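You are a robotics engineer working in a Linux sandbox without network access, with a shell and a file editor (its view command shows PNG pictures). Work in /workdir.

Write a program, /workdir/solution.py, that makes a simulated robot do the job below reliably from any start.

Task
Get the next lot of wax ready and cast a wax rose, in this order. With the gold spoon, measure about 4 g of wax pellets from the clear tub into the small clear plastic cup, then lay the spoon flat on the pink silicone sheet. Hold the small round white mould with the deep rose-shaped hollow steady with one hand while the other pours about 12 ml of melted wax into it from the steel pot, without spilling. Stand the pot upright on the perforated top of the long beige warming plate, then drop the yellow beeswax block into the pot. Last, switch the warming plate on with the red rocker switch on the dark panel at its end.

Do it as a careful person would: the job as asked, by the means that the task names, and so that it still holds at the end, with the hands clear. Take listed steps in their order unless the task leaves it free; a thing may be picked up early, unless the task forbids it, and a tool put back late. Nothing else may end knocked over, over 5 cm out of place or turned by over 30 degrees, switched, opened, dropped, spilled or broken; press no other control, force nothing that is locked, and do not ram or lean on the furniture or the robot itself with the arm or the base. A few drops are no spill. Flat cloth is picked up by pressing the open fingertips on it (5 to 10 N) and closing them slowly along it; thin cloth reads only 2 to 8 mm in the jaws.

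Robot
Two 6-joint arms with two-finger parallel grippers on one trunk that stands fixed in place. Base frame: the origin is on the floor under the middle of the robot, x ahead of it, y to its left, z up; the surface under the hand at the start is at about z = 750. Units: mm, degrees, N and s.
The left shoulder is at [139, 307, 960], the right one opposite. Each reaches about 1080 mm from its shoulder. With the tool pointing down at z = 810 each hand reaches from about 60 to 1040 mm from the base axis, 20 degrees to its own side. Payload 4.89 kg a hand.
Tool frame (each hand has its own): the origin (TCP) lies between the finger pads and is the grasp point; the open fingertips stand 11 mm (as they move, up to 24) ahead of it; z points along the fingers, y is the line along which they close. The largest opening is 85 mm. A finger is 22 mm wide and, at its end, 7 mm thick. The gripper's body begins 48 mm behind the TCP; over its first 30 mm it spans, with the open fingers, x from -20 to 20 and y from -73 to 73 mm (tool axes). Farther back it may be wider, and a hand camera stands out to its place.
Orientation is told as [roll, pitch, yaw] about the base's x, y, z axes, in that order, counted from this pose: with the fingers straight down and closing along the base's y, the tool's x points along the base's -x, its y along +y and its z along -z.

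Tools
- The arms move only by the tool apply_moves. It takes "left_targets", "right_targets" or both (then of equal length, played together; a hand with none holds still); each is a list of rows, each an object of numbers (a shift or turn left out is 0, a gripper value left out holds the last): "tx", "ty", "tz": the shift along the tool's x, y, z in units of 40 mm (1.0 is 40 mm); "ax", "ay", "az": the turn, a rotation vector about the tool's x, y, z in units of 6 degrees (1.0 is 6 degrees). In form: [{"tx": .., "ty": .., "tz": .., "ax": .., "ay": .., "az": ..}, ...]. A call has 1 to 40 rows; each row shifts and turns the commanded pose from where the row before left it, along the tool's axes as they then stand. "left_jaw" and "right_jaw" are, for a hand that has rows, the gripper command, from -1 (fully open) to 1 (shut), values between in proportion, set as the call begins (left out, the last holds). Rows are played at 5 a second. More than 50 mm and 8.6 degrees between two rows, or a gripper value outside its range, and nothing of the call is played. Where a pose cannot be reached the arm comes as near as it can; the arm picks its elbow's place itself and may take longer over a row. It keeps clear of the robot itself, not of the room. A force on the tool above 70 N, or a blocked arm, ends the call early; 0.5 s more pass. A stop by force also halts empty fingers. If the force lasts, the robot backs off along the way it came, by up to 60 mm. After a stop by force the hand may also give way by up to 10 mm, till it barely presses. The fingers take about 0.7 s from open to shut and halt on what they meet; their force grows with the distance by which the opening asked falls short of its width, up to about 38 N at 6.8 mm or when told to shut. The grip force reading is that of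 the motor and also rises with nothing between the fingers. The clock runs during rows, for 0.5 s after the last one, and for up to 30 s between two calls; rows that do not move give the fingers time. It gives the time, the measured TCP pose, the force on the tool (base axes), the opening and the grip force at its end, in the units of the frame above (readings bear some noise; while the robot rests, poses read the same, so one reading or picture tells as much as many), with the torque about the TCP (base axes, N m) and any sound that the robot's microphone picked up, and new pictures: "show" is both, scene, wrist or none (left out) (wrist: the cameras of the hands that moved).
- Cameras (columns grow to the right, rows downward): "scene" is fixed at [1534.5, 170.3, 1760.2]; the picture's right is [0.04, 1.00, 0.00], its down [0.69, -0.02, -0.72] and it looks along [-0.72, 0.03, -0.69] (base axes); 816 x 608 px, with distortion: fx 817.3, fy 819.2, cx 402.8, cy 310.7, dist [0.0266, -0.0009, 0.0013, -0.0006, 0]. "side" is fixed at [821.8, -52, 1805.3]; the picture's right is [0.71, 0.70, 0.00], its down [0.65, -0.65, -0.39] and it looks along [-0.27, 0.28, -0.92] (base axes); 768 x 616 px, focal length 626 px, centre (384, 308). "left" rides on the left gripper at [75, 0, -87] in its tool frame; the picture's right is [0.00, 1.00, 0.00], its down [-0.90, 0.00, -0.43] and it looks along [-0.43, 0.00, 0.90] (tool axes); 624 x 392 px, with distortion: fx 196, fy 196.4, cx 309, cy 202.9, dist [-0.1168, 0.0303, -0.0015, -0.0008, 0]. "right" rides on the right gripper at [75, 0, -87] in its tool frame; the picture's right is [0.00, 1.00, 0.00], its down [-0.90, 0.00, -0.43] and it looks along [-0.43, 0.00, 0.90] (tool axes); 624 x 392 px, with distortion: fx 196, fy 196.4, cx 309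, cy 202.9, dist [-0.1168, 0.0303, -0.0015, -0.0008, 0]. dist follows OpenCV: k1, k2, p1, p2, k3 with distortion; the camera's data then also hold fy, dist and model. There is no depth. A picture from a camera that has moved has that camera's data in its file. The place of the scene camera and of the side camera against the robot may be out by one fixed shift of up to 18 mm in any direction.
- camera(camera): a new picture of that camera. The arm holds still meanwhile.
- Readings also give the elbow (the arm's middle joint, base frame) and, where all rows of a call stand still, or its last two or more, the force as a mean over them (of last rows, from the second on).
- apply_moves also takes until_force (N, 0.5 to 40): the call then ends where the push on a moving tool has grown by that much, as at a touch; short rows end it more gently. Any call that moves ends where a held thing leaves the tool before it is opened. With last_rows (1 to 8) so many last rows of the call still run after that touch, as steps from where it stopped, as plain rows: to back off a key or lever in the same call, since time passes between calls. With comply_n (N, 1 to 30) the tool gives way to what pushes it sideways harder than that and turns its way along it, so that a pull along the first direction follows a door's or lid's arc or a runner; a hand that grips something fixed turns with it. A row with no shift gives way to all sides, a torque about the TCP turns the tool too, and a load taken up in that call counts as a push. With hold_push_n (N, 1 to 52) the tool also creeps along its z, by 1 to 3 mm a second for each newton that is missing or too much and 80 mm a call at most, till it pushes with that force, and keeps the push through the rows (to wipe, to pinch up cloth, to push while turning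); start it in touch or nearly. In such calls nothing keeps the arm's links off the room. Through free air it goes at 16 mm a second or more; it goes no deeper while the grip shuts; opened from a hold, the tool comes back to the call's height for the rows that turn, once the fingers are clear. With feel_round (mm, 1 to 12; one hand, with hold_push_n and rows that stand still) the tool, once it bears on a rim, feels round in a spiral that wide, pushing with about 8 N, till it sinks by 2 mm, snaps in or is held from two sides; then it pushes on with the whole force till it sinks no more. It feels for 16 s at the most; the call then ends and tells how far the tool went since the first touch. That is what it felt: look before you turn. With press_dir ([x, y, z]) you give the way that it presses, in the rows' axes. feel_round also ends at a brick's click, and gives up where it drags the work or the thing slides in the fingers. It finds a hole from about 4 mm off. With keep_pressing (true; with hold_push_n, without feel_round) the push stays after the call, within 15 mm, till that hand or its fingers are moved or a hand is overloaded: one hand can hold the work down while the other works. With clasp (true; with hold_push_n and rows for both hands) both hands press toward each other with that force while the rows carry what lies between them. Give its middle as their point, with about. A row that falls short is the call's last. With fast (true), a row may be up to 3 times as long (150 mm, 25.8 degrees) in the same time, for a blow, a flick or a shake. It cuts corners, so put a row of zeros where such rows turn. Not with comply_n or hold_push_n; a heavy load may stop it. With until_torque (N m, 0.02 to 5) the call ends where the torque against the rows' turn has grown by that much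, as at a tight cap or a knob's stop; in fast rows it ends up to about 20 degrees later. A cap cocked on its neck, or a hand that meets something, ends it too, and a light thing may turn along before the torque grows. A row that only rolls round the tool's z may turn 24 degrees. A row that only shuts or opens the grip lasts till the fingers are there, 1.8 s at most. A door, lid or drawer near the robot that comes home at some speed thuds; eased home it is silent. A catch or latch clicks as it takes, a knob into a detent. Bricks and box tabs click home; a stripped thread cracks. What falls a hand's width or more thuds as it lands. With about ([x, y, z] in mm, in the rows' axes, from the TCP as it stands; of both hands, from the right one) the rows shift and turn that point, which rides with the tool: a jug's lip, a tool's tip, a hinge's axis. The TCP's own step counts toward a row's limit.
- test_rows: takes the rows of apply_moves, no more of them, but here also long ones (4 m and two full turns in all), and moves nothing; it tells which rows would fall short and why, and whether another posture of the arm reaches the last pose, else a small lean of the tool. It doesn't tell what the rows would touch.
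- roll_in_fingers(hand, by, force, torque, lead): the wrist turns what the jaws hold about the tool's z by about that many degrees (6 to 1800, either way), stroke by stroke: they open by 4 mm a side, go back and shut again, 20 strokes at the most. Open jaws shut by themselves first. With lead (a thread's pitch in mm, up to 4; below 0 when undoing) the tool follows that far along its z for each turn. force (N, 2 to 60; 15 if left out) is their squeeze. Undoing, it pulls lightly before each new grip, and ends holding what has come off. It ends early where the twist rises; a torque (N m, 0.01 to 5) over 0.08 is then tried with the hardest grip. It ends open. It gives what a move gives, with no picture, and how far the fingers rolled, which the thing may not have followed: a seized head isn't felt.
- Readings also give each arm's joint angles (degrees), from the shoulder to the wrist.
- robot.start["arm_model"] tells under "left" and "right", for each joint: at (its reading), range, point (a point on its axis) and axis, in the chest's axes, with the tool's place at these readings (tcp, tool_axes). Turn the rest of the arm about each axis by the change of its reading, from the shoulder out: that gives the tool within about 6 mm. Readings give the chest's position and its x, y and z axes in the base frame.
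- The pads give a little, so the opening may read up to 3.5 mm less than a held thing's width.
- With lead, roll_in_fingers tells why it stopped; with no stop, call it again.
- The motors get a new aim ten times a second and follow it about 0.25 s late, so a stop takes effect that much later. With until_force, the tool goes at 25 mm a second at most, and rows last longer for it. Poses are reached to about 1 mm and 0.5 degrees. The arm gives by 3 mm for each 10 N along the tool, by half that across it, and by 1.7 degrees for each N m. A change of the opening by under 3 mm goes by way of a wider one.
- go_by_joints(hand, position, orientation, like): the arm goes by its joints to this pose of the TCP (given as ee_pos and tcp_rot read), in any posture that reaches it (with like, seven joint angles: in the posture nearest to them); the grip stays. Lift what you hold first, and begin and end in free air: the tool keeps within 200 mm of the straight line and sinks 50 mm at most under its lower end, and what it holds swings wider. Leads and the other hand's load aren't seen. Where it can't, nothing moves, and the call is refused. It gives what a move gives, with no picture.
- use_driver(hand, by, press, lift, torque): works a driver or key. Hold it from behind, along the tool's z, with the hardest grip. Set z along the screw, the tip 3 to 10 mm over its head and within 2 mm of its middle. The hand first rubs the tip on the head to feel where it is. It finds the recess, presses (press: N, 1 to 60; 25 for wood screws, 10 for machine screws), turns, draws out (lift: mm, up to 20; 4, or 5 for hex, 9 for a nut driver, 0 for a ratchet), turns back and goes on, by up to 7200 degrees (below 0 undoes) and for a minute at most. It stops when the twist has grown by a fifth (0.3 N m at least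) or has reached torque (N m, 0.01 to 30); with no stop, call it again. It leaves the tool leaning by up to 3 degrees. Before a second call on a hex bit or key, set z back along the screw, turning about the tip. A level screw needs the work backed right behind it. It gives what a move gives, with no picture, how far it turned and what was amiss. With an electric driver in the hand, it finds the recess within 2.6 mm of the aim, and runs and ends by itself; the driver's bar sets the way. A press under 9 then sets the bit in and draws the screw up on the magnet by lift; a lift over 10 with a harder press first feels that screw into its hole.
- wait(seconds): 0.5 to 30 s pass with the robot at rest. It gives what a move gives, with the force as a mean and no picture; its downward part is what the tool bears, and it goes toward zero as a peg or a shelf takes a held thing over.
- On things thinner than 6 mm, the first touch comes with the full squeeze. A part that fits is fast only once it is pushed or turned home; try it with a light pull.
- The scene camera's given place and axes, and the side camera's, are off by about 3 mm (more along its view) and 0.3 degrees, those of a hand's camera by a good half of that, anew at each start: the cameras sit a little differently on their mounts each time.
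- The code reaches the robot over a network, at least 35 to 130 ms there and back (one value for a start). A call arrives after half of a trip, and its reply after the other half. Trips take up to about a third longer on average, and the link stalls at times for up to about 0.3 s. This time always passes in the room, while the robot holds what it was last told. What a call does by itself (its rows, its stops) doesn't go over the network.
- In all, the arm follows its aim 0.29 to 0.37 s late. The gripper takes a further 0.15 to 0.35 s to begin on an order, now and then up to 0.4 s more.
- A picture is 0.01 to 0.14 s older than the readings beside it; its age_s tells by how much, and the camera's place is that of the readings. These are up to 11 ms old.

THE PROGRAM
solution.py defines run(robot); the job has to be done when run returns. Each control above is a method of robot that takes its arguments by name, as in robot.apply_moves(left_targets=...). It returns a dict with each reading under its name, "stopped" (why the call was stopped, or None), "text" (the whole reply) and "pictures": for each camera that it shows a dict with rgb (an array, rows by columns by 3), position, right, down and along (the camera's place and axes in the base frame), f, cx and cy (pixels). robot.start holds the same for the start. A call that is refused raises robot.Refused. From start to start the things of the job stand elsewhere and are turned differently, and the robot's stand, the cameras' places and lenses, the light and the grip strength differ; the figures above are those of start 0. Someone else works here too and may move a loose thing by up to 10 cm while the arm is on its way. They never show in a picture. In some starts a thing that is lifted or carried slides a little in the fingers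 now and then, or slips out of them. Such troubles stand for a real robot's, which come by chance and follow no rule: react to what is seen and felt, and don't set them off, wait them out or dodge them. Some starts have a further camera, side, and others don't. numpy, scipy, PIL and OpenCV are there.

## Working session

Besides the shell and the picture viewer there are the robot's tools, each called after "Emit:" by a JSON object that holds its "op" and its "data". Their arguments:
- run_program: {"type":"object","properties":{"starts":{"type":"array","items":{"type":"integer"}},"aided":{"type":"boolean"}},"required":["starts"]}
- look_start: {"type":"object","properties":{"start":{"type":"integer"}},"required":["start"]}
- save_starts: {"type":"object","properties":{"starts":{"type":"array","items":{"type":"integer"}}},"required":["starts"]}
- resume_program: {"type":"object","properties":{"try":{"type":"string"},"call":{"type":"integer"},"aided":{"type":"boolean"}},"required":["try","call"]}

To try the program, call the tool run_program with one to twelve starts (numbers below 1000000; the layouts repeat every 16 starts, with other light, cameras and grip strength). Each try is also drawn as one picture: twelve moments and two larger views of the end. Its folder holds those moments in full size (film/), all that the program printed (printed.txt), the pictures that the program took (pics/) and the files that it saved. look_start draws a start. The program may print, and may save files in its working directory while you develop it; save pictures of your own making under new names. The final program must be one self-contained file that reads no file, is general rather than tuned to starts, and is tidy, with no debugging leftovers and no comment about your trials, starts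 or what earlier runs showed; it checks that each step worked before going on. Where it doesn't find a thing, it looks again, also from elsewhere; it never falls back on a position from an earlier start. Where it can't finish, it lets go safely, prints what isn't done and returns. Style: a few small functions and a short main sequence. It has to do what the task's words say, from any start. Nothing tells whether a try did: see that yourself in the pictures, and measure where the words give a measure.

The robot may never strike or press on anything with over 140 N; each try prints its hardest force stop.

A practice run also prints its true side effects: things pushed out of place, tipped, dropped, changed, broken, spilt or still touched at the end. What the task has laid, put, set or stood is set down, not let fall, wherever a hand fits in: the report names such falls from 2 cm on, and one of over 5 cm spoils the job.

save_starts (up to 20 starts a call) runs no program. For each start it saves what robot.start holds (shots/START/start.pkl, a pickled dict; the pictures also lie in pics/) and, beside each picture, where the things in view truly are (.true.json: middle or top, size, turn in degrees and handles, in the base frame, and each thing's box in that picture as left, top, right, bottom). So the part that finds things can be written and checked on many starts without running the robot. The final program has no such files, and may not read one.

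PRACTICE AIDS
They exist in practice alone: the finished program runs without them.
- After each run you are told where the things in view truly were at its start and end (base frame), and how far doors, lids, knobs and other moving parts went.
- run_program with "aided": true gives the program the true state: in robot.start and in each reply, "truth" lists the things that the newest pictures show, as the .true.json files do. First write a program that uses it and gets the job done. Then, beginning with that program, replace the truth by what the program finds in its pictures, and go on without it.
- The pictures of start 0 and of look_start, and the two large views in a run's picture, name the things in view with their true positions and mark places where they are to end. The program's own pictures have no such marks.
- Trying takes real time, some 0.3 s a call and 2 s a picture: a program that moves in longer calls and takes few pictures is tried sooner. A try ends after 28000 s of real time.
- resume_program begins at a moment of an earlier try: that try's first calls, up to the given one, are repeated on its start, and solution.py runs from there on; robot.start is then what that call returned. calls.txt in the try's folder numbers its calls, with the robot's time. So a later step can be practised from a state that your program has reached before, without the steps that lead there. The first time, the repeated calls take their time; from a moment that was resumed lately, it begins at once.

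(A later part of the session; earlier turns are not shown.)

View /tmp/a.png

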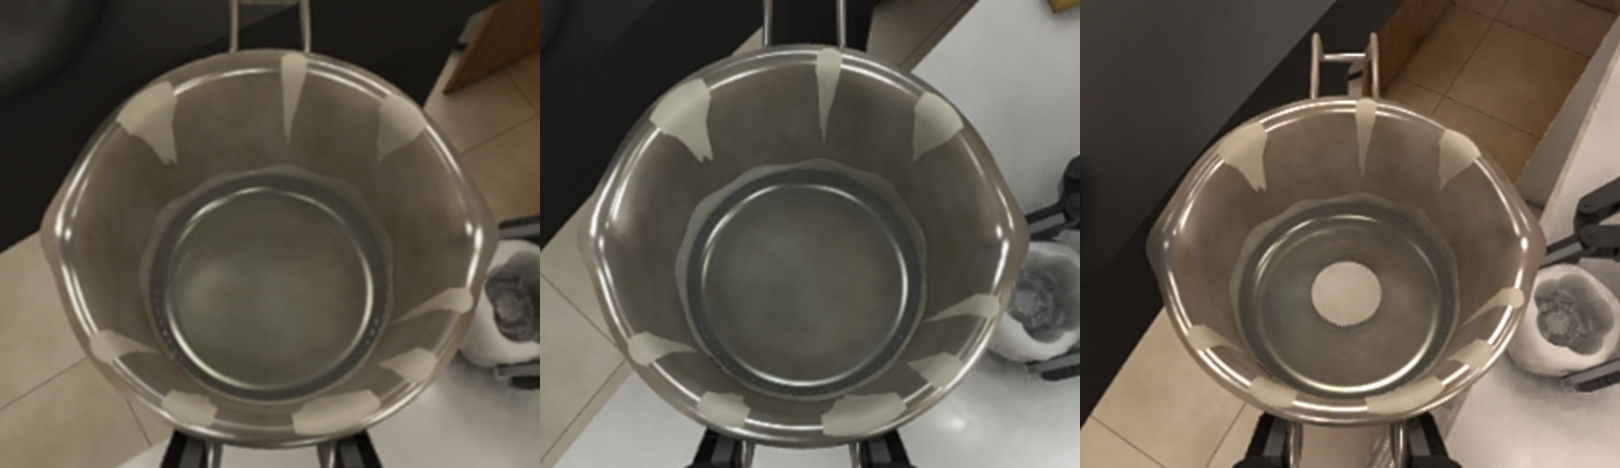

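```bash
cd /workdir && wc -l src/*.py dev/*.py && cat src/a_geometry.py src/b_room.py
```

```text
   75 src/a_geometry.py
  131 src/b_room.py
  100 src/c_hand.py
   78 src/d_sight.py
  136 src/e_find.py
  286 src/f_steps.py
    7 dev/D.py
   16 dev/S.py
   14 dev/aid.py
   66 dev/base.py
   34 dev/cam.py
   57 dev/dry.py
   45 dev/fit.py
   48 dev/kin.py
   43 dev/log.py
   18 dev/mont.py
   11 dev/shots.py
    6 dev/truth.py
 1171 total
"""Measure wax pellets, cast a wax rose and put the pot on the warming plate.

Lengths are in mm, angles in degrees, poses are 4 x 4 matrices in the robot's base frame.
"""
import itertools

import cv2
import numpy as np
from numpy.linalg import inv, norm
from scipy.spatial.transform import Rotation

TABLE = 750.0
UP = np.array([0.0, 0.0, 1.0])
DOWN = np.diag([-1.0, 1.0, -1.0, 1.0])


class Failed(Exception):
    """A step did not work."""


# ---------------------------------------------------------------- geometry

def frame(place=(0, 0, 0), heading=0.0, pitch=0.0, roll=0.0):
    pose = np.eye(4)
    pose[:3, :3] = Rotation.from_euler("xyz", [roll, pitch, heading], degrees=True).as_matrix()
    pose[:3, 3] = place
    return pose


def shift(x=0.0, y=0.0, z=0.0):
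    return frame((x, y, z))


def tool(place, heading=0.0, lean=0.0):
    """A tool pose, fingers down, with the wrist leaning towards the heading."""
    return frame(place, heading, lean) @ DOWN


def above(pose, height):
    """The place at a height over the table that lies straight above or below a pose."""
    return np.array([pose[0, 3], pose[1, 3], TABLE + height])


def heading_of(pose):
    return np.degrees(np.arctan2(pose[1, 1], pose[0, 1])) - 90


def swing_between(a, b):
    return (heading_of(b) - heading_of(a) + 180) % 360 - 180


def apply(pose, points):
    return points @ np.swapaxes(pose[..., :3, :3], -1, -2) + pose[..., None, :3, 3]


def turn_between(a, b):
    return Rotation.from_matrix(a[:3, :3].T @ b[:3, :3]).as_rotvec(degrees=True)


def blend(a, b, share):
    pose = a.copy()
    pose[:3, :3] = a[:3, :3] @ Rotation.from_rotvec(share * turn_between(a, b), degrees=True).as_matrix()
    pose[:3, 3] += share * (b[:3, 3] - a[:3, 3])
    return pose


def distance(a, b):
    return norm(a[:3, 3] - b[:3, 3])


def ring(radius, z, count=90):
    angle = np.linspace(0, 2 * np.pi, count, endpoint=False)
    return np.stack([radius * np.cos(angle), radius * np.sin(angle), z + 0 * angle], -1)


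# ---------------------------------------------------------------- reach and clearance
# Arms, hands and loads are covered by balls (x, y, z, radius).

def balls(points, radius):
    return np.concatenate([points, np.full(points.shape[:-1] + (1,), radius)], -1)


def carried(poses, shape):
    places = apply(poses, shape[:, :3])
    return np.concatenate([places, np.broadcast_to(shape[:, 3:], places.shape[:-1] + (1,))], -1)


HAND = np.array([(0, 0, -75, 34), (0, 0, -105, 39), (0, 0, -140, 39), (0, 0, -175, 41), (0, 0, -210, 42),
                 (0, 0, -255, 43), (-42, 0, -100, 24), (80, 0, -98, 21)]
                + [(0, s * y, z, r) for s in (-1, 1)
                   for y, z, r in [(28, 10, 11), (36, -18, 15), (42, -40, 19), (42, -66, 23)]], float)
POT = np.concatenate([balls(ring(61, 57, 20), 8), balls(ring(48, 32, 12), 10), balls(ring(38, 12, 12), 12),
                      [(-100, 0, 52, 20), (130, 0, 68, 14), (155, 0, 70, 14), (180, 0, 72, 14)]])
SPOON = np.array([(0, 0, 3, 12), (-40, 0, 0, 5), (-70, 0, 0, 5), (-130, 0, 0, 8)], float)
BLOCK = np.array([(-10, 0, 12, 17), (10, 0, 12, 17)], float)
NOTHING = np.zeros((0, 4))
JOINT_RANGE = np.array([(-170, -95, 20, -66, 12, -175), (170, 112, 164, 273, 168, 175)])


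def posture(side, poses):
    """Solve the arm (side 1 left, -1 right) for tool poses: degrees to spare, wrist balls, arm balls."""
    def dot(a, b):
        return (a * b).sum(-1)

    def rod(a, b, radius, count):
        return balls(a[:, None] + np.linspace(0, 1, count)[:, None] * (b - a)[:, None], radius)

    along, camera = poses[:, :3, 2], poses[:, :3, 0]
    wrist = poses[:, :3, 3] - 242 * along
    base = np.broadcast_to([60, 420 * side, 960], wrist.shape)
    x, y, _ = (wrist - base).T
    swing = np.arctan2(y, x) + side * np.arcsin(np.minimum(134 / np.hypot(x, y), 1))
    out = np.stack([np.cos(swing), np.sin(swing), 0 * swing], -1)
    across = side * np.cross(out, UP)
    link = side * np.cross(across, along)
    link /= norm(link, axis=-1, keepdims=True) + 1e-9
    reach = wrist - 100 * link - 134 * across - base
    bend = np.arccos(np.clip((dot(reach, reach) - 425 ** 2 - 392 ** 2) / (2 * 425 * 392), -1, 1))
    lean = np.arctan2(dot(reach, out), reach[:, 2]) - np.arctan2(392 * np.sin(bend), 425 + 392 * np.cos(bend))
    nod = (lean + bend - np.arctan2(dot(link, out), link[:, 2]) + np.pi / 2 + 1.3) % (2 * np.pi) - 1.3
    roll = side * np.arctan2(dot(np.cross(link, camera), along), -dot(link, camera))
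    joints = np.degrees(np.stack([-side * swing, lean, bend, nod, np.arccos(dot(along, across)), np.unwrap(roll)], -1))
    spare = np.minimum(joints - JOINT_RANGE[0], JOINT_RANGE[1] - joints).min()
    elbow = base + 425 * (np.sin(lean)[:, None] * out + np.cos(lean)[:, None] * UP)
    near = [rod(wrist, wrist - 115 * link, 46, 3), rod(wrist - 100 * link, base + reach + 15 * across, 50, 3)]
    far = [rod(1.06 * (base + reach) - 0.06 * elbow, elbow, 58, 8), rod(elbow, elbow + 150 * across, 65, 3),
           rod(elbow + 138 * across, 1.25 * base - 0.25 * elbow + 138 * across, 64, 8), rod(base, base - 120 * UP, 70, 2)]
    return min(spare, np.hypot(x, y).min() / 4 - 45), np.concatenate(near, 1), np.concatenate(far, 1)


def ball_gap(a, b):
    gaps = norm(a[..., :, None, :3] - b[..., None, :, :3], axis=-1) - a[..., :, None, 3] - b[..., None, :, 3]
    return gaps.min(initial=1e3)


def block_gap(shape, blocks):
    """Gap between balls and upright rounded blocks (x, y, half x, half y, rounding, top)."""
    shape = shape.reshape(-1, 1, 4)
    aside = np.maximum(norm(np.maximum(abs(shape[..., :2] - blocks[:, :2]) - blocks[:, 2:4], 0), axis=-1) - blocks[:, 4], 0)
    return (np.hypot(aside, np.maximum(shape[..., 2] - blocks[:, 5], 0)) - shape[..., 3]).min()


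def obstacles(things, without=()):
    """The robot's stand, the things seen, and the cluttered bench beside and behind the warming plate."""
    blocks = [(50, 0, 125, 545, 0, 800), (-20, 0, 0, 0, 30, 2000)]
    for name, pose in things.items():
        for x, y, half_x, half_y, rounding, top in BULK.get(name, ()) if name not in without else ():
            blocks.append((*(pose @ (x, y, 0, 1))[:2], half_x, half_y, rounding, pose[2, 3] + top))
    return np.array(blocks, float)


BULK = {"tub": [(0, 0, 0, 0, 53, 70)], "cup": [(0, 0, 0, 0, 27, 45)], "mould": [(0, 0, 0, 0, 35, 36)],
        "block": [(0, 0, 0, 0, 27, 16)],
        "pot": [(0, 0, 0, 0, 72, 62), (-95, 0, 0, 0, 22, 62), (115, 0, 0, 0, 25, 72), (170, 0, 0, 0, 25, 76)],
        "plate": [(0, 0, 50, 94, 0, 0), (11, 16, 82, 146, 0, -44), (250, -400, 290, 300, 0, -60),
                  (100, -870, 120, 120, 0, 20), (420, 200, 160, 170, 0, 200), (215, 420, 0, 0, 65, 100),
                  (40, 520, 0, 0, 90, -30), (-36, 374, 0, 0, 55, -84)]}


def body(side, poses, load=NOTHING):
    _, wrist, arm = posture(side, poses)
    return np.concatenate([carried(poses, np.concatenate([HAND, load])), wrist, arm], 1)


def clearance(side, poses, blocks, load=NOTHING, other=NOTHING):
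    """The least room in mm along tool poses; a degree of joint travel counts as 2 mm."""
    poses = np.array(poses)
    spare, wrist, arm = posture(side, poses)
    if spare < 0:
        return 2 * spare - 50
    hand = carried(poses, np.concatenate([HAND, load]))
    links = np.concatenate([wrist, arm[:, :-4]], 1)
    whole = np.concatenate([hand, links], 1)
    return min(2 * spare, block_gap(whole, blocks), (links[..., 2] - links[..., 3]).min() - TABLE,
               ball_gap(whole, other), ball_gap(hand, arm[:, :8]) + 12, ball_gap(hand, arm[:, 8:]))


def route_poses(start, goal, turn, heights, bulge):
    """Straight up, across between two heights while turning about the vertical, and straight down."""
    end = frame(heading=-turn) @ goal
    way = [start]
    for share in np.linspace(0, 1, 3 + int(abs(turn) / 15 + distance(start, goal) / 40)):
        pose = frame(heading=share * turn) @ blend(start, end, share)
        place = start[:2, 3] + share * (goal[:2, 3] - start[:2, 3]) + np.sin(np.pi * share) * np.array(bulge)
        pose[:3, 3] = (*place, np.interp(share, (0, 1), heights))
        way.append(pose)
    return np.array(way + [goal])


def best_route(side, start, goal, blocks, grip, load, other):
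    """The roomiest low and short way for a load (grip: the tool in the load's frame), as (room, poses)."""
    swing = swing_between(start, goal)
    ends = np.array([start[2, 3], goal[2, 3]])
    routes = [((abs(extra) + norm(bulge) + abs(heights - ends).sum()) / 40 + rise / 12, swing + extra, heights + rise, bulge)
              for extra in (0, np.copysign(360, -swing)) for heights in (ends, np.full(2, ends.max()))
              for rise in (0, 30, 70, 130, 220) for bulge in ((0, 0), (120, 0), (-120, 0), (0, 150), (0, -150))]
    best_merit, best = -np.inf, (-100, None)
    for detour, *route in sorted(routes, key=lambda route: route[0]):
        if 30 - detour <= best_merit:
            break
        way = route_poses(start, goal, *route)
        if posture(side, way @ grip)[0] > -3:
            room = min(clearance(side, way[1:-1] @ grip, blocks, carried(inv(grip), load), other), 30)
            if room - detour + 100 * min(room - 5, 0) > best_merit:
                best_merit, best = room - detour + 100 * min(room - 5, 0), (room, way[1:])
    return best
```

```bash
cd /workdir && cat src/c_hand.py src/d_sight.py src/e_find.py
```

```text
# ---------------------------------------------------------------- the hands

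# For each thing that is carried: the tool's pose in the thing's frame, its balls, and the longest row in mm.
LOADS = {None: (np.eye(4), NOTHING, 45), "spoon": (tool((-103, 0, 17), 180), SPOON, 20),
         "pot": (tool((73, 0, 49), 0, 30), POT, 20), "block": (tool((0, 0, 27)), BLOCK, 30)}


class Hand:
    """An arm with its gripper and camera. While it holds a thing, poses are those of that thing."""

    def __init__(self, robot, name, side, things):
        self.robot, self.name, self.side, self.things = robot, name, side, things
        self.other = None
        self.reply = robot.start
        self.aim = self.tool()
        self.carry(None)

    def carry(self, name):
        self.held, self.held_width = name, self.width()
        self.grip, self.load, self.stride = LOADS[name]
        self.things.pop(name, None)

    def width(self):
        return self.reply[self.name + "_gripper_width"]

    def tool(self):
        roll, pitch, yaw = self.reply[self.name + "_tcp_rot"]
        return frame(self.reply[self.name + "_ee_pos"], yaw, pitch, roll) @ DOWN

    def pose(self):
        return self.aim @ inv(self.grip)

    def body(self):
        return body(self.side, self.aim[None], carried(inv(self.grip), self.load))[0]

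    def rows(self, way, step, turn):
        stages = [self.pose()]
        for pose in way:
            start, angle = stages[-1], norm(turn_between(stages[-1], pose))
            sweep = distance(start, pose) + np.radians(angle) * norm(self.grip[:3, 3])
            count = int(max(distance(start, pose) / step, angle / turn, sweep / 48)) + 1
            stages += [blend(start, pose, (k + 1) / count) for k in range(count)]
        tools = [stage @ self.grip for stage in stages]
        return [dict(zip(("tx", "ty", "tz", "ax", "ay", "az"),
                         map(float, [*(inv(a) @ b)[:3, 3] / 40, *turn_between(a, b) / 6]))) for a, b in zip(tools, tools[1:])]

    def move(self, *way, step=None, turn=8, rest=0, opening=None, **options):
        """Pass through poses and rest for some rows. True if the touch asked for with until_force ended the move."""
        rows = self.rows(way, step or self.stride, turn) + [{"tx": 0.0}] * rest
        if opening is not None:
            options[self.name + "_jaw"] = 1 - 2 * opening / 85
        for first in range(0, len(rows), 40):
            self.reply = self.robot.apply_moves(**{self.name + "_targets": rows[first:first + 40]}, **options)
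            stopped = self.reply["stopped"]
            if stopped:
                break
        goal, reached = way[-1] @ self.grip if way else self.aim, self.tool()
        astray = distance(goal, reached) > 8 or norm(turn_between(goal, reached)) > 4
        self.aim = reached if stopped or astray else blend(goal, reached, 0.2 if way else 0)
        if self.held and (self.width() < self.held_width / 2 or "left the tool" in (stopped or "")):
            name, self.things[self.held] = self.held, frame(above(self.pose(), 0), heading_of(self.pose()))
            self.carry(None)
            raise Failed(f"the {name} slipped out of the {self.name} hand")
        touched = "until_force" in options and "asked" in (stopped or "")
        if (stopped or astray) and not touched:
            raise Failed(f"the {self.name} hand did not get there ({stopped or 'out of reach'})")
        return touched

    def look(self):
        self.move(rest=1, show="wrist")
        return self.reply["pictures"][self.name]

    def room(self, way, without=()):
        return clearance(self.side, np.array(way) @ self.grip, obstacles(self.things, without),
                         carried(inv(self.grip), self.load), self.other.body())

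    def route(self, goal, start=None):
        return best_route(self.side, self.pose() if start is None else start, goal, obstacles(self.things),
                          self.grip, self.load, self.other.body())

    def travel(self, goal, **options):
        room, way = self.route(goal)
        if room < 0:
            raise Failed(f"the {self.name} hand has no clear way")
        self.move(*way, **options)

    def choose(self, ways, without=()):
        """The number of the best of some (handicap, poses) ways: roomy, easy to get to and with little turning."""
        def merit(handicap, way):
            return min(self.room(way, without), 30) - handicap - abs(swing_between(self.pose(), way[0])) / 30

        merits = [merit(*way) for way in ways]
        for number in np.argsort(merits)[::-1][:12]:
            if self.room(ways[number][1], without) >= 0 and self.route(ways[number][1][0])[0] >= 0:
                return number
        raise Failed(f"the {self.name} hand has no room to work")

    def park(self):
        self.travel(tool((480, 420 * self.side, TABLE + 330)))

# ---------------------------------------------------------------- pictures

def project(picture, points):
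    """Pixels of points; those behind the camera fall far outside the picture."""
    axes = np.array([picture["right"], picture["down"], picture["along"]])
    x, y, depth = np.moveaxis((points - picture["position"]) @ axes.T, -1, 0)
    x, y = x / np.maximum(depth, 1), y / np.maximum(depth, 1)
    k1, k2, p1, p2, k3 = picture.get("dist", np.zeros(5))
    r = x * x + y * y
    gain = 1 + r * (k1 + r * (k2 + r * k3))
    u = picture["cx"] + picture["f"] * (x * gain + 2 * p1 * x * y + p2 * (r + 2 * x * x))
    v = picture["cy"] + picture.get("fy", picture["f"]) * (y * gain + p1 * (r + 2 * y * y) + 2 * p2 * x * y)
    return np.where(((depth > 1) & (r < 6))[..., None], np.stack([u, v], -1), -1e4)


def sample(image, pixels):
    pixels = pixels.astype(np.float32)
    return cv2.remap(image, pixels[..., 0], pixels[..., 1], cv2.INTER_LINEAR, borderValue=(np.nan,) * 4)


def brightness(picture):
    return np.log(cv2.GaussianBlur(picture["rgb"].astype(np.float32).mean(2), (0, 0), 0.7) + 12)


def nearest_edges(image, pixels, normals, reach):
    """Along each normal, the offset and the height of a step up in brightness, the outermost clear one first."""
    offsets = np.arange(-reach - 1, reach + 1.01, 0.25)
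    values = sample(image, pixels[:, None] + offsets[:, None] * normals[:, None])
    steps, offsets = np.nan_to_num(values[:, 8:] - values[:, :-8]), offsets[4:-4]
    peaks = (steps >= np.roll(steps, 1, 1)) & (steps >= np.roll(steps, -1, 1))
    best = (peaks * np.minimum(steps, 0.1) * (1 + 0.3 * offsets / reach - 0.2 * (offsets / reach) ** 2)).argmax(1)
    return offsets[best], steps[np.arange(len(best)), best]


def fit_outline(picture, image, pose, outline, leeway, reaches=(8, 6, 4, 3, 2, 2)):
    """Move a pose till its outline (a closed line, bright outside) lies on edges; also the share that does.

    The leeway is how far the pose may be out along and about each of its axes."""
    def moved(change):
        return pose @ shift(z=outline[0, 2]) @ frame(change[:3], *change[:2:-1]) @ shift(z=-outline[0, 2])

    def pixels(change):
        return project(picture, apply(moved(change), outline))

    change, stiffness = np.zeros(6), np.diag(1 / np.square(leeway))
    for reach in reaches:
        now = pixels(change)
        along = np.roll(now, -1, 0) - np.roll(now, 1, 0)
        normals = along[:, ::-1] * (-1, 1) / (norm(along, axis=1, keepdims=True) + 1e-9)
        offsets, steps = nearest_edges(image, now, normals, reach)
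        slopes = np.stack([((pixels(change + 0.01 * axis) - now) * normals).sum(1) * 100 for axis in np.eye(6)], 1)
        misses = offsets
        for scale in np.geomspace(reach, max(reach / 6, 0.4), 6):
            weighted = slopes.T * np.clip(steps / 0.06 - 0.5, 0, 1) / (1 + (misses / scale) ** 2) ** 2
            update = np.linalg.solve(weighted @ slopes + stiffness, weighted @ offsets - stiffness @ change)
            misses = offsets - slopes @ update
        change = change + update
    return moved(change), np.mean((abs(misses) < 1) & (steps > 0.06))


def pot_outline():
    """The outer edge of the pot's rim, with a spout on either side of the handle."""
    off_handle = 90 - abs(np.arange(0, 360, 2) % 180 - 90)
    radius, z = (np.interp(off_handle, (0, 72, 78, 82, 86, 90), values) for values in
                 ((67.1, 67.4, 68.6, 70.6, 72.9, 73.7), (61.8, 61.6, 61.6, 60.7, 59.8, 59.8)))
    return ring(radius, z, 180)


def check_pot_grip(hand):
    """Measure how the pot hangs in the fingers."""
    picture = hand.look()
    starts = [hand.tool() @ inv(hand.grip) @ shift(68, 0, 60) @ frame(pitch=-droop) @ shift(-68, 0, -60) for droop in (0, 4, 8)]
    pose, share = max((fit_outline(picture, brightness(picture), start, pot_outline(), [3] * 6) for start in starts),
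                      key=lambda fit: fit[1])
    if share > 0.55:
        hand.grip = inv(pose) @ hand.tool()
    return share

# ---------------------------------------------------------------- finding things
# A thing is a few flat shapes, each at its own height and each standing out from its margin in some quality.
# A shape gives the distance to its edge, negative inside.

def blur(image, sigma):
    return cv2.GaussianBlur(image, (0, 0), sigma)


def ramp(value, low, high):
    return np.clip((value - low) / (high - low), 0, 1)


def qualities(picture):
    """For each pixel, from 0 to 1, how dark, how yellow and so on it is beside the white table."""
    if "qualities" not in picture:
        colours = np.log(blur(picture["rgb"].astype(np.float32), 0.7) + 12)
        bench = colours[:240].reshape(-1, 3)
        red, green, blue = cv2.split(colours - np.median(bench[bench[:, 2] > np.percentile(bench[:, 2], 60)], 0))
        shade = -(red + green + blue) / 3
        detail = shade - blur(shade, 1.5)
        grey = ramp(shade, 0.15, 0.35) * ramp(shade, 1.3, 1) * ramp(abs(green - blue), 0.3, 0.15)
        picture["qualities"] = {
            "dark": ramp(shade, 0.1, 0.5), "brown": ramp(shade, 0.1, 0.5) * ramp(red - blue, 0.03, 0.15),
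            "yellow": ramp(green - blue, 0.15, 0.55), "pink": ramp(blue - green, 0.1, 0.25) * ramp(red - green, 0.2, 0.5),
            "red": ramp(red - green, 0.3, 0.6) * ramp(red - blue, 0.3, 0.5), "dots": ramp(detail, 0, 0.04),
            "edge": ramp(np.hypot(*np.gradient(shade)), 0.01, 0.04),
            "grainy": grey * ramp(np.sqrt(cv2.cornerMinEigenVal(detail, 5).clip(0)), 0.002, 0.008)}
    return picture["qualities"]


def disc(radius, lobes=0.0):
    return lambda x, y: np.hypot(x, y) - radius - lobes * np.cos(5 * np.arctan2(y, x))


def box(half_x, half_y):
    return lambda x, y: np.maximum(abs(x) - half_x, abs(y) - half_y)


def border(shape, half_width):
    return lambda x, y: abs(shape(x, y) + 1) - half_width


def spoon_shape(x, y):
    return np.minimum(np.hypot(x / 1.48, y) - 10.5, box(62, np.where(x < -118, 4, 2.2))(x + 75, y))


def rim_shape(x, y):
    return np.hypot(x, y) - np.maximum(67.2, 74 - 0.35 * abs(x))


def wires_shape(x, y):
    return box(55, 3)(x - 132, abs(y) - np.interp(x, (70, 190), (16, 11)))


def holes_shape(x, y):
    return disc(2)(x - 13 * np.clip(np.round(x / 13), -2, 2), y - 13.5 * np.clip(np.round(y / 13.5), -5, 5))


# name: (the least score, how far it extends, its headings, [(shape, height over its frame, quality, margin)])
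LOOKS = {"plate": (0.35, 85, range(-12, 13, 3), [(holes_shape, 0, "dots", 14)]),
         "sheet": (0.55, 160, range(-45, 46, 3), [(box(108, 79), 0, "pink", 20)]),
         "tub": (0.28, 70, [0], [(disc(43), 27, "grainy", 25), (border(disc(51), 3), 70, "edge", 5)]),
         "pot": (0.27, 200, range(0, 360, 4), [(rim_shape, 61.5, "brown", 12), (border(rim_shape, 2.5), 61.5, "edge", 5),
                                               (wires_shape, 68, "edge", 10)]),
         "mould": (0.62, 36, range(0, 72, 12), [(disc(24.5, 2), 36, "dark", 6)]),
         "block": (0.62, 38, range(0, 180, 10), [(box(22.5, 15), 16, "yellow", 8)]),
         "spoon": (0.4, 148, range(0, 360, 3), [(spoon_shape, -2, "yellow", 8)]),
         "cup": (0.5, 30, [0], None)}
LEVELS = {"plate": 109, "sheet": 8, "spoon": 7}


def plan_points(count, scale):
    steps = scale * np.arange(-count, count + 1)
    return np.stack(np.meshgrid(steps, steps, 0), -1)[:, :, 0]


def shape_scores(picture, name, places, scale, headings):
    """How well a thing's shapes stand out, for each heading at each place of a grid."""
    _, extent, _, layers = LOOKS[name]
    inner, outer = int(extent / scale), len(places) // 2
    stencil, points = plan_points(inner, scale), plan_points(inner + outer, scale) + places[outer, outer]
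    smoothing = 0.4 * scale * picture["f"] / (picture["position"][2] - places[0, 0, 2])
    scores = np.ones((len(headings), *places.shape[:2]))
    for shape, height, quality, margin in layers:
        plan = np.nan_to_num(sample(blur(qualities(picture)[quality], smoothing), project(picture, points + height * UP)))
        for score, heading in zip(scores, headings):
            edge = shape(*np.moveaxis(apply(frame(heading=-heading), stencil)[..., :2], -1, 0))
            inside, around = ramp(edge, scale / 2, -scale / 2), ramp(edge - margin, scale / 2, -scale / 2)
            kernel = inside / inside.sum() - (around - inside) / (around - inside).sum()
            score *= cv2.matchTemplate(plan, kernel.astype(np.float32), cv2.TM_CCORR).clip(0) ** (1 / len(layers))
    return scores


def cup_scores(picture, places):
    """The clear cup shows only as a slight, sharp step in brightness all round its rim, with plain table outside."""
    image = blur(cv2.morphologyEx(brightness(picture), cv2.MORPH_OPEN, np.ones((3, 3))), 0.5)
    step, votes = (picture["position"][2] - TABLE - 45) / 110, []
    for outward in ring(1, 0, 32):
        inside, outside, beyond = (sample(image, project(picture, places + (27 + k * step) * outward + 45 * UP)) for k in (-1, 1, 3))
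        votes.append(ramp(outside - inside - 2.5 * abs(beyond - outside), 0, 0.018) * (outside - inside < 0.15))
    return np.nan_to_num(votes).mean(0)[None]


def match(picture, name, centre, half, scale, headings, allowed=lambda places: 1):
    places = plan_points(int(half / scale), scale) + centre
    scores = cup_scores(picture, places) if name == "cup" else shape_scores(picture, name, places, scale, headings)
    scores *= allowed(places)
    turn, row, column = np.unravel_index(scores.argmax(), scores.shape)
    return scores.max(), frame(places[row, column], headings[turn])


def refine(picture, name, pose, half=8):
    turns = np.unique(np.linspace(-1, 1, 9) * np.ptp(LOOKS[name][2][:2]))
    return match(picture, name, pose[:3, 3], half, (picture["position"][2] - pose[2, 3]) / 300, heading_of(pose) + turns)


def find(name, pictures, things):
    """The pose of a thing in the picture that shows it best, or None. Loose things lie this side of the plate."""
    def allowed(places):
        free = (places[..., 0] > 270) & (places[..., 1] < 680)
        if name not in ("plate", "sheet"):
            free &= places[..., 0] < things["plate"][0, 3] - 60
        for other in {"pot", "tub", "mould", "block"} & set(things) - {name}:
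            free &= norm(places - things[other][:3, 3], axis=-1) > BULK[other][0][4]
        return free

    least, extent, headings, _ = LOOKS[name]
    found = []
    for picture in pictures:
        centre = np.array([*picture["position"][:2], TABLE + LEVELS.get(name, 0)])
        height = picture["position"][2] - centre[2]
        _, pose = match(picture, name, centre, 0.8 * height, max(height / 170, extent / 50), headings, allowed)
        found.append(refine(picture, name, pose, 15 if name == "plate" else 8))
    score, pose = max(found, key=lambda fit: fit[0])
    return pose if score > least else None
```

```bash
cd /workdir && cat src/f_steps.py
```

```text
# ---------------------------------------------------------------- looking and taking

HEADINGS = range(0, 360, 15)


def lookout(x, y, heading=0.0, height=330):
    """The upright tool pose whose camera is straight above a place."""
    return tool((x, y, TABLE + height), heading) @ shift(-75)


def survey(left, right):
    """Look the bench over from above until everything is found."""
    pictures = []
    for hand, x, y in [(right, 450, -50), (right, 450, -280), (left, 450, 480), (left, 450, 230), (left, 780, 340)]:
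        hand.travel(lookout(x, y) @ inv(hand.grip))
        pictures.append(hand.look())
    for name in ("plate", "sheet", "tub", "pot", "mould", "block", "spoon", "cup"):
        pose = find(name, pictures, left.things)
        if pose is None:
            raise Failed(f"the {name} was not found")
        left.things[name] = pose


def locate(hand, name):
    """Find a thing afresh: from where the hand is, else from higher places around it."""
    x, y = hand.things[name][:2, 3]
    for aside in [None, (0, 0), (0, 110), (110, 0), (0, -110), (-110, 0)]:
        if aside:
            ways = [(0, [lookout(x + aside[0], y + aside[1], heading, 260) @ inv(hand.grip)]) for heading in HEADINGS]
            hand.travel(ways[hand.choose(ways)][1][0])
        picture = hand.look()
        pose = find(name, [picture], hand.things)
        if pose is not None:
            hand.things[name] = pose
            return picture
    raise Failed(f"the {name} was not found")


def approach(hand, name, ways, **options):
    """Go to the start of the best of some ways laid out in a thing's frame, till a look finds the thing unmoved."""
    for _ in range(5):
        expected = hand.things[name]
        way = np.array(ways[hand.choose([(handicap, expected @ way) for handicap, way in ways], (name,))][1])
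        hand.travel(expected @ way[0], **options)
        locate(hand, name)
        if distance(hand.things[name] @ way[0], hand.pose()) < 15:
            return hand.things[name] @ way
    raise Failed(f"the {name} does not stay put")


def pick_up(hand, name, turns, hover, opening, widths, lift):
    """Grip a thing and lift it. The turns are (handicap, degrees) for the grips that will do."""
    grip = LOADS[name][0]
    grips = [(handicap, frame(grip[:3, 3], turn) @ shift(*-grip[:3, 3]) @ grip) for handicap, turn in turns]
    way = approach(hand, name, [(handicap, [pose @ shift(z=-hover), pose @ shift(z=-25), pose]) for handicap, pose in grips],
                   opening=opening)
    hand.move(*way[:2], step=20)
    if name == "spoon":
        hand.move(way[2] @ shift(z=-7), step=10)
        hand.move(way[2] @ shift(z=5), step=1.5, until_force=2)
    else:
        hand.move(way[2], step=10, until_force=4)
    hand.move(rest=6, opening=0)
    if not widths[0] < hand.width() < widths[1]:
        hand.move(rest=4, opening=opening)
        hand.move(way[0])
        raise Failed(f"the {hand.name} hand missed the {name}")
    hand.carry(name)
    hand.move(shift(z=lift) @ hand.pose(), step=10)


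def set_down(hand, pose, opening):
    """Lower what is held till it touches, let go and draw back."""
    hand.move(shift(z=12) @ pose, step=10)
    if not hand.move(shift(z=-12) @ pose, step=1.5, until_force=2.5):
        raise Failed(f"the {hand.held} touched nothing")
    let_go(hand, opening)


def let_go(hand, opening, back=80):
    hand.things[hand.held] = hand.pose()
    hand.carry(None)
    hand.move(rest=5, opening=opening)
    hand.move(hand.aim @ shift(z=-back), step=15)


# ---------------------------------------------------------------- the pellets

def bowl_path(heading, stages):
    """Spoon poses over a vessel from (distance past its middle, height, nose-down pitch)."""
    return frame(heading=heading) @ np.array([frame((ahead, 0, height), pitch=pitch) for ahead, height, pitch in stages])


SCOOP = [(42, 110, 0), (-5, 100, 40), (-5, 80, 55), (-5, 40, 55), (8, 19, 55), (20, 18, 41), (22, 30, 34), (22, 45, 25),
         (22, 65, 10), (22, 88, 0)]
TIP_IN = [(42, 95, 0), (-3, 80, 0), (-3, 58, 0), (-3, 50, 25), (-3, 45, 45), (-3, 42, 70), (-3, 70, 55)]


def scoop(hand, at_most):
    """Take a spoonful from the tub and tip back what is too much; gives its grams."""
    way = approach(hand, "tub", [(0, bowl_path(heading, SCOOP)) for heading in HEADINGS])
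    hand.move(*way[1:4], step=15)
    hand.move(*way[4:8], step=6, turn=3)
    hand.move(*way[8:], step=10, turn=4)
    grams = spoonful(hand)
    for pitch in range(28, 70, 4):
        if grams <= at_most:
            break
        hand.move(way[-1] @ frame((-22, 0, -18), pitch=20), way[-1] @ frame((-22, 0, -26), pitch=pitch), step=10, turn=4, rest=2)
        hand.move(way[-1] @ frame((-22, 0, -18), pitch=20), way[-1], step=10, turn=4)
        grams = spoonful(hand)
    return grams


def tip_into_cup(hand):
    """Empty the spoon into the cup; gives the grams that went in."""
    way = approach(hand, "cup", [(0, bowl_path(heading, TIP_IN)) for heading in HEADINGS])
    grams = spoonful(hand)
    hand.move(*way[1:3], step=12)
    hand.move(*way[3:6], step=10, turn=4, rest=3)
    hand.move(way[6], way[0], step=15)
    return grams - spoonful(hand)


def measure_pellets(job):
    hand = job.left
    job.right.park()
    if hand.held != "spoon":
        pick_up(hand, "spoon", [(2 * abs(turn), turn) for turn in (0, -7, 7, -12, 12)], 100, 22, (2.5, 9), 70)
    for _ in range(12):
        if job.grams > 3.65:
            return
        if scoop(hand, 4.35 - job.grams) > 0.05:
            job.grams += tip_into_cup(hand)
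    raise Failed("the spoon takes up too little")


def lay_spoon(job):
    hand = job.left
    ways = [(abs(turn) / 2, [frame((0, 0, height), end + turn) @ shift(60) for height in (110, 35)])
            for end in (0, 180) for turn in (0, -15, 15, -30, 30)]
    way = approach(hand, "sheet", ways)
    set_down(hand, shift(z=-28) @ way[1], 22)
    hand.look()


# ---------------------------------------------------------------- the casting

def pouring(mould, azimuth, spout, tilt, back=0.0):
    """The pot tilted over one spout (1 or -1), whose lip points along the azimuth at the mould's middle."""
    height = np.interp(tilt, (0, 25, 42, 60), (106, 88, 65, 57))
    return frame(above(mould, height), azimuth) @ shift(-back) @ frame(heading=-90 * spout, roll=-spout * tilt) @ shift(0, -63 * spout, -61)


def pour_path(mould, azimuth, spout, tilt):
    return np.array([pouring(mould, azimuth, spout, *stage) for stage in ((0, 70), (25, 45), (42, 0), (tilt, 0))])


def hold_path(mould, azimuth):
    hold = tool(above(mould, 23), azimuth, 62) @ shift(z=-5)
    return np.array([shift(z=45) @ hold @ shift(z=-65), shift(z=3) @ hold @ shift(z=-55), hold])


def plan_casting(left, right):
    """From where to pour and from where to hold the mould, so that the arms have the most room."""
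    mould, blocks = left.things["mould"], obstacles(left.things, ("mould",))
    load, plans = carried(inv(right.grip), POT), []
    for spout, azimuth in itertools.product((1, -1), range(0, 360, 10)):
        tools = pour_path(mould, azimuth, spout, 58) @ right.grip
        room = clearance(right.side, tools, blocks, load)
        for aside in (-15, 0, 15, 30, 45, 60) if room > 0 else ():
            hold = hold_path(mould, azimuth + spout * aside)
            rooms = (room, clearance(left.side, hold, blocks, other=body(right.side, tools).reshape(-1, 4)),
                     ball_gap(carried(hold[-1], HAND), carried(tools, load).reshape(-1, 4)) + 15)
            plans.append((min(rooms), azimuth, spout, azimuth + spout * aside))
    for room, azimuth, spout, hold_azimuth in sorted(plans, reverse=True)[:40]:
        if room > 0 and right.route(pouring(mould, azimuth, spout, 0, 70))[0] >= 0:
            return azimuth, spout, hold_azimuth
    raise Failed("there is no room to pour")


def take_pot(hand):
    if hand.held != "pot":
        hand.other.park()
        pick_up(hand, "pot", [(3 * abs(turn), turn) for turn in (0, -6, 6)], 70, 52, (30, 42), 45)
    check_pot_grip(hand)
    hand.move(frame(above(hand.pose(), 45), heading_of(hand.pose())), step=10, turn=3)


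def hold_mould(left, right):
    """Bring the pot beside the mould and close the free hand round it; gives the pour's azimuth and spout."""
    for _ in range(4):
        expected = left.things["mould"]
        azimuth, spout, hold_azimuth = plan_casting(left, right)
        right.travel(pouring(expected, azimuth, spout, 0, 70), turn=5)
        left.travel(hold_path(expected, hold_azimuth)[0], opening=85)
        locate(left, "mould")
        way = hold_path(left.things["mould"], hold_azimuth)
        if distance(way[0], left.pose()) < 15:
            left.move(way[1], step=15)
            left.move(way[2], step=10, until_force=4)
            left.move(rest=7, opening=60)
            if left.width() < 61.5:
                raise Failed("the left hand missed the mould")
            return azimuth, spout
        left.park()
    raise Failed("the mould does not stay put")


def release_mould(hand):
    hand.move(rest=5, opening=85)
    hand.move(hand.aim @ shift(z=-30), shift(z=45) @ hand.aim @ shift(z=-65), step=15)


def pour_once(hand, azimuth, spout, tilt):
    check_pot_grip(hand)
    way = pour_path(hand.things["mould"], azimuth, spout, tilt)
    hand.move(*way[:3], step=12, turn=3)
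    hand.move(way[3], turn=0.6, rest=20)
    hand.move(way[2], turn=2, rest=3)
    hand.move(way[1], way[0], step=12, turn=3)


def cast_rose(job):
    take_pot(job.right)
    azimuth, spout = hold_mould(job.left, job.right)
    fill_mould(job, azimuth, spout)
    release_mould(job.left)


# ---------------------------------------------------------------- the warming plate

def stand_pot(job):
    hand = job.right
    job.left.park()
    take_pot(hand)
    ways = [(30 * (20 < heading < 160), [hand.things["plate"] @ frame((0, 0, 30), heading)]) for heading in HEADINGS]
    goal = ways[hand.choose(ways, ("plate",))][1][0]
    hand.travel(goal, turn=5)
    hand.look()
    set_down(hand, shift(z=-30) @ goal, 52)
    hand.look()
    hand.park()


def drop_block(job):
    hand = job.left
    pick_up(hand, "block", [(0, 0), (0, 180)], 90, 50, (24, 35), 45)
    way = approach(hand, "pot", [(0, [frame(heading=heading) @ shift(*place) for place in ((50, 0, 110), (0, 0, 85), (0, 0, 20))])
                                 for heading in HEADINGS])
    hand.move(*way[1:], step=15)
    let_go(hand, 42, 70)
    hand.move(way[0] @ LOADS["block"][0])
    hand.look()


def switch_on(job):
    hand = job.left
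    hand.things["switch"] = hand.things["plate"] @ shift(60, 169, -73)
    press = tool((0, 0, 0), 90, 45) @ shift(-11, 0, -24)
    way = approach(hand, "switch", [(0, [shift(0, 50, 25) @ press])], opening=50)
    press = hand.things["switch"] @ press
    hand.move(shift(0, 15, 0) @ press, step=15, rest=3, opening=0)
    hand.move(shift(0, -8, 0) @ press, step=1.5, until_force=8)
    hand.move(shift(0, 15, 0) @ press, way[0], step=15)
    hand.move(rest=4, opening=50)
    hand.look()
    hand.park()


class Job:
    """The hands, and how far the work has come."""

    def __init__(self, robot):
        things = {}
        self.left, self.right = Hand(robot, "left", 1, things), Hand(robot, "right", -1, things)
        self.left.other, self.right.other = self.right, self.left
        self.grams = 0.0


def run(robot):
    job = Job(robot)
    survey(job.left, job.right)
    for step in (measure_pellets, lay_spoon, cast_rose, stand_pot, drop_block, switch_on):
        step(job)
```

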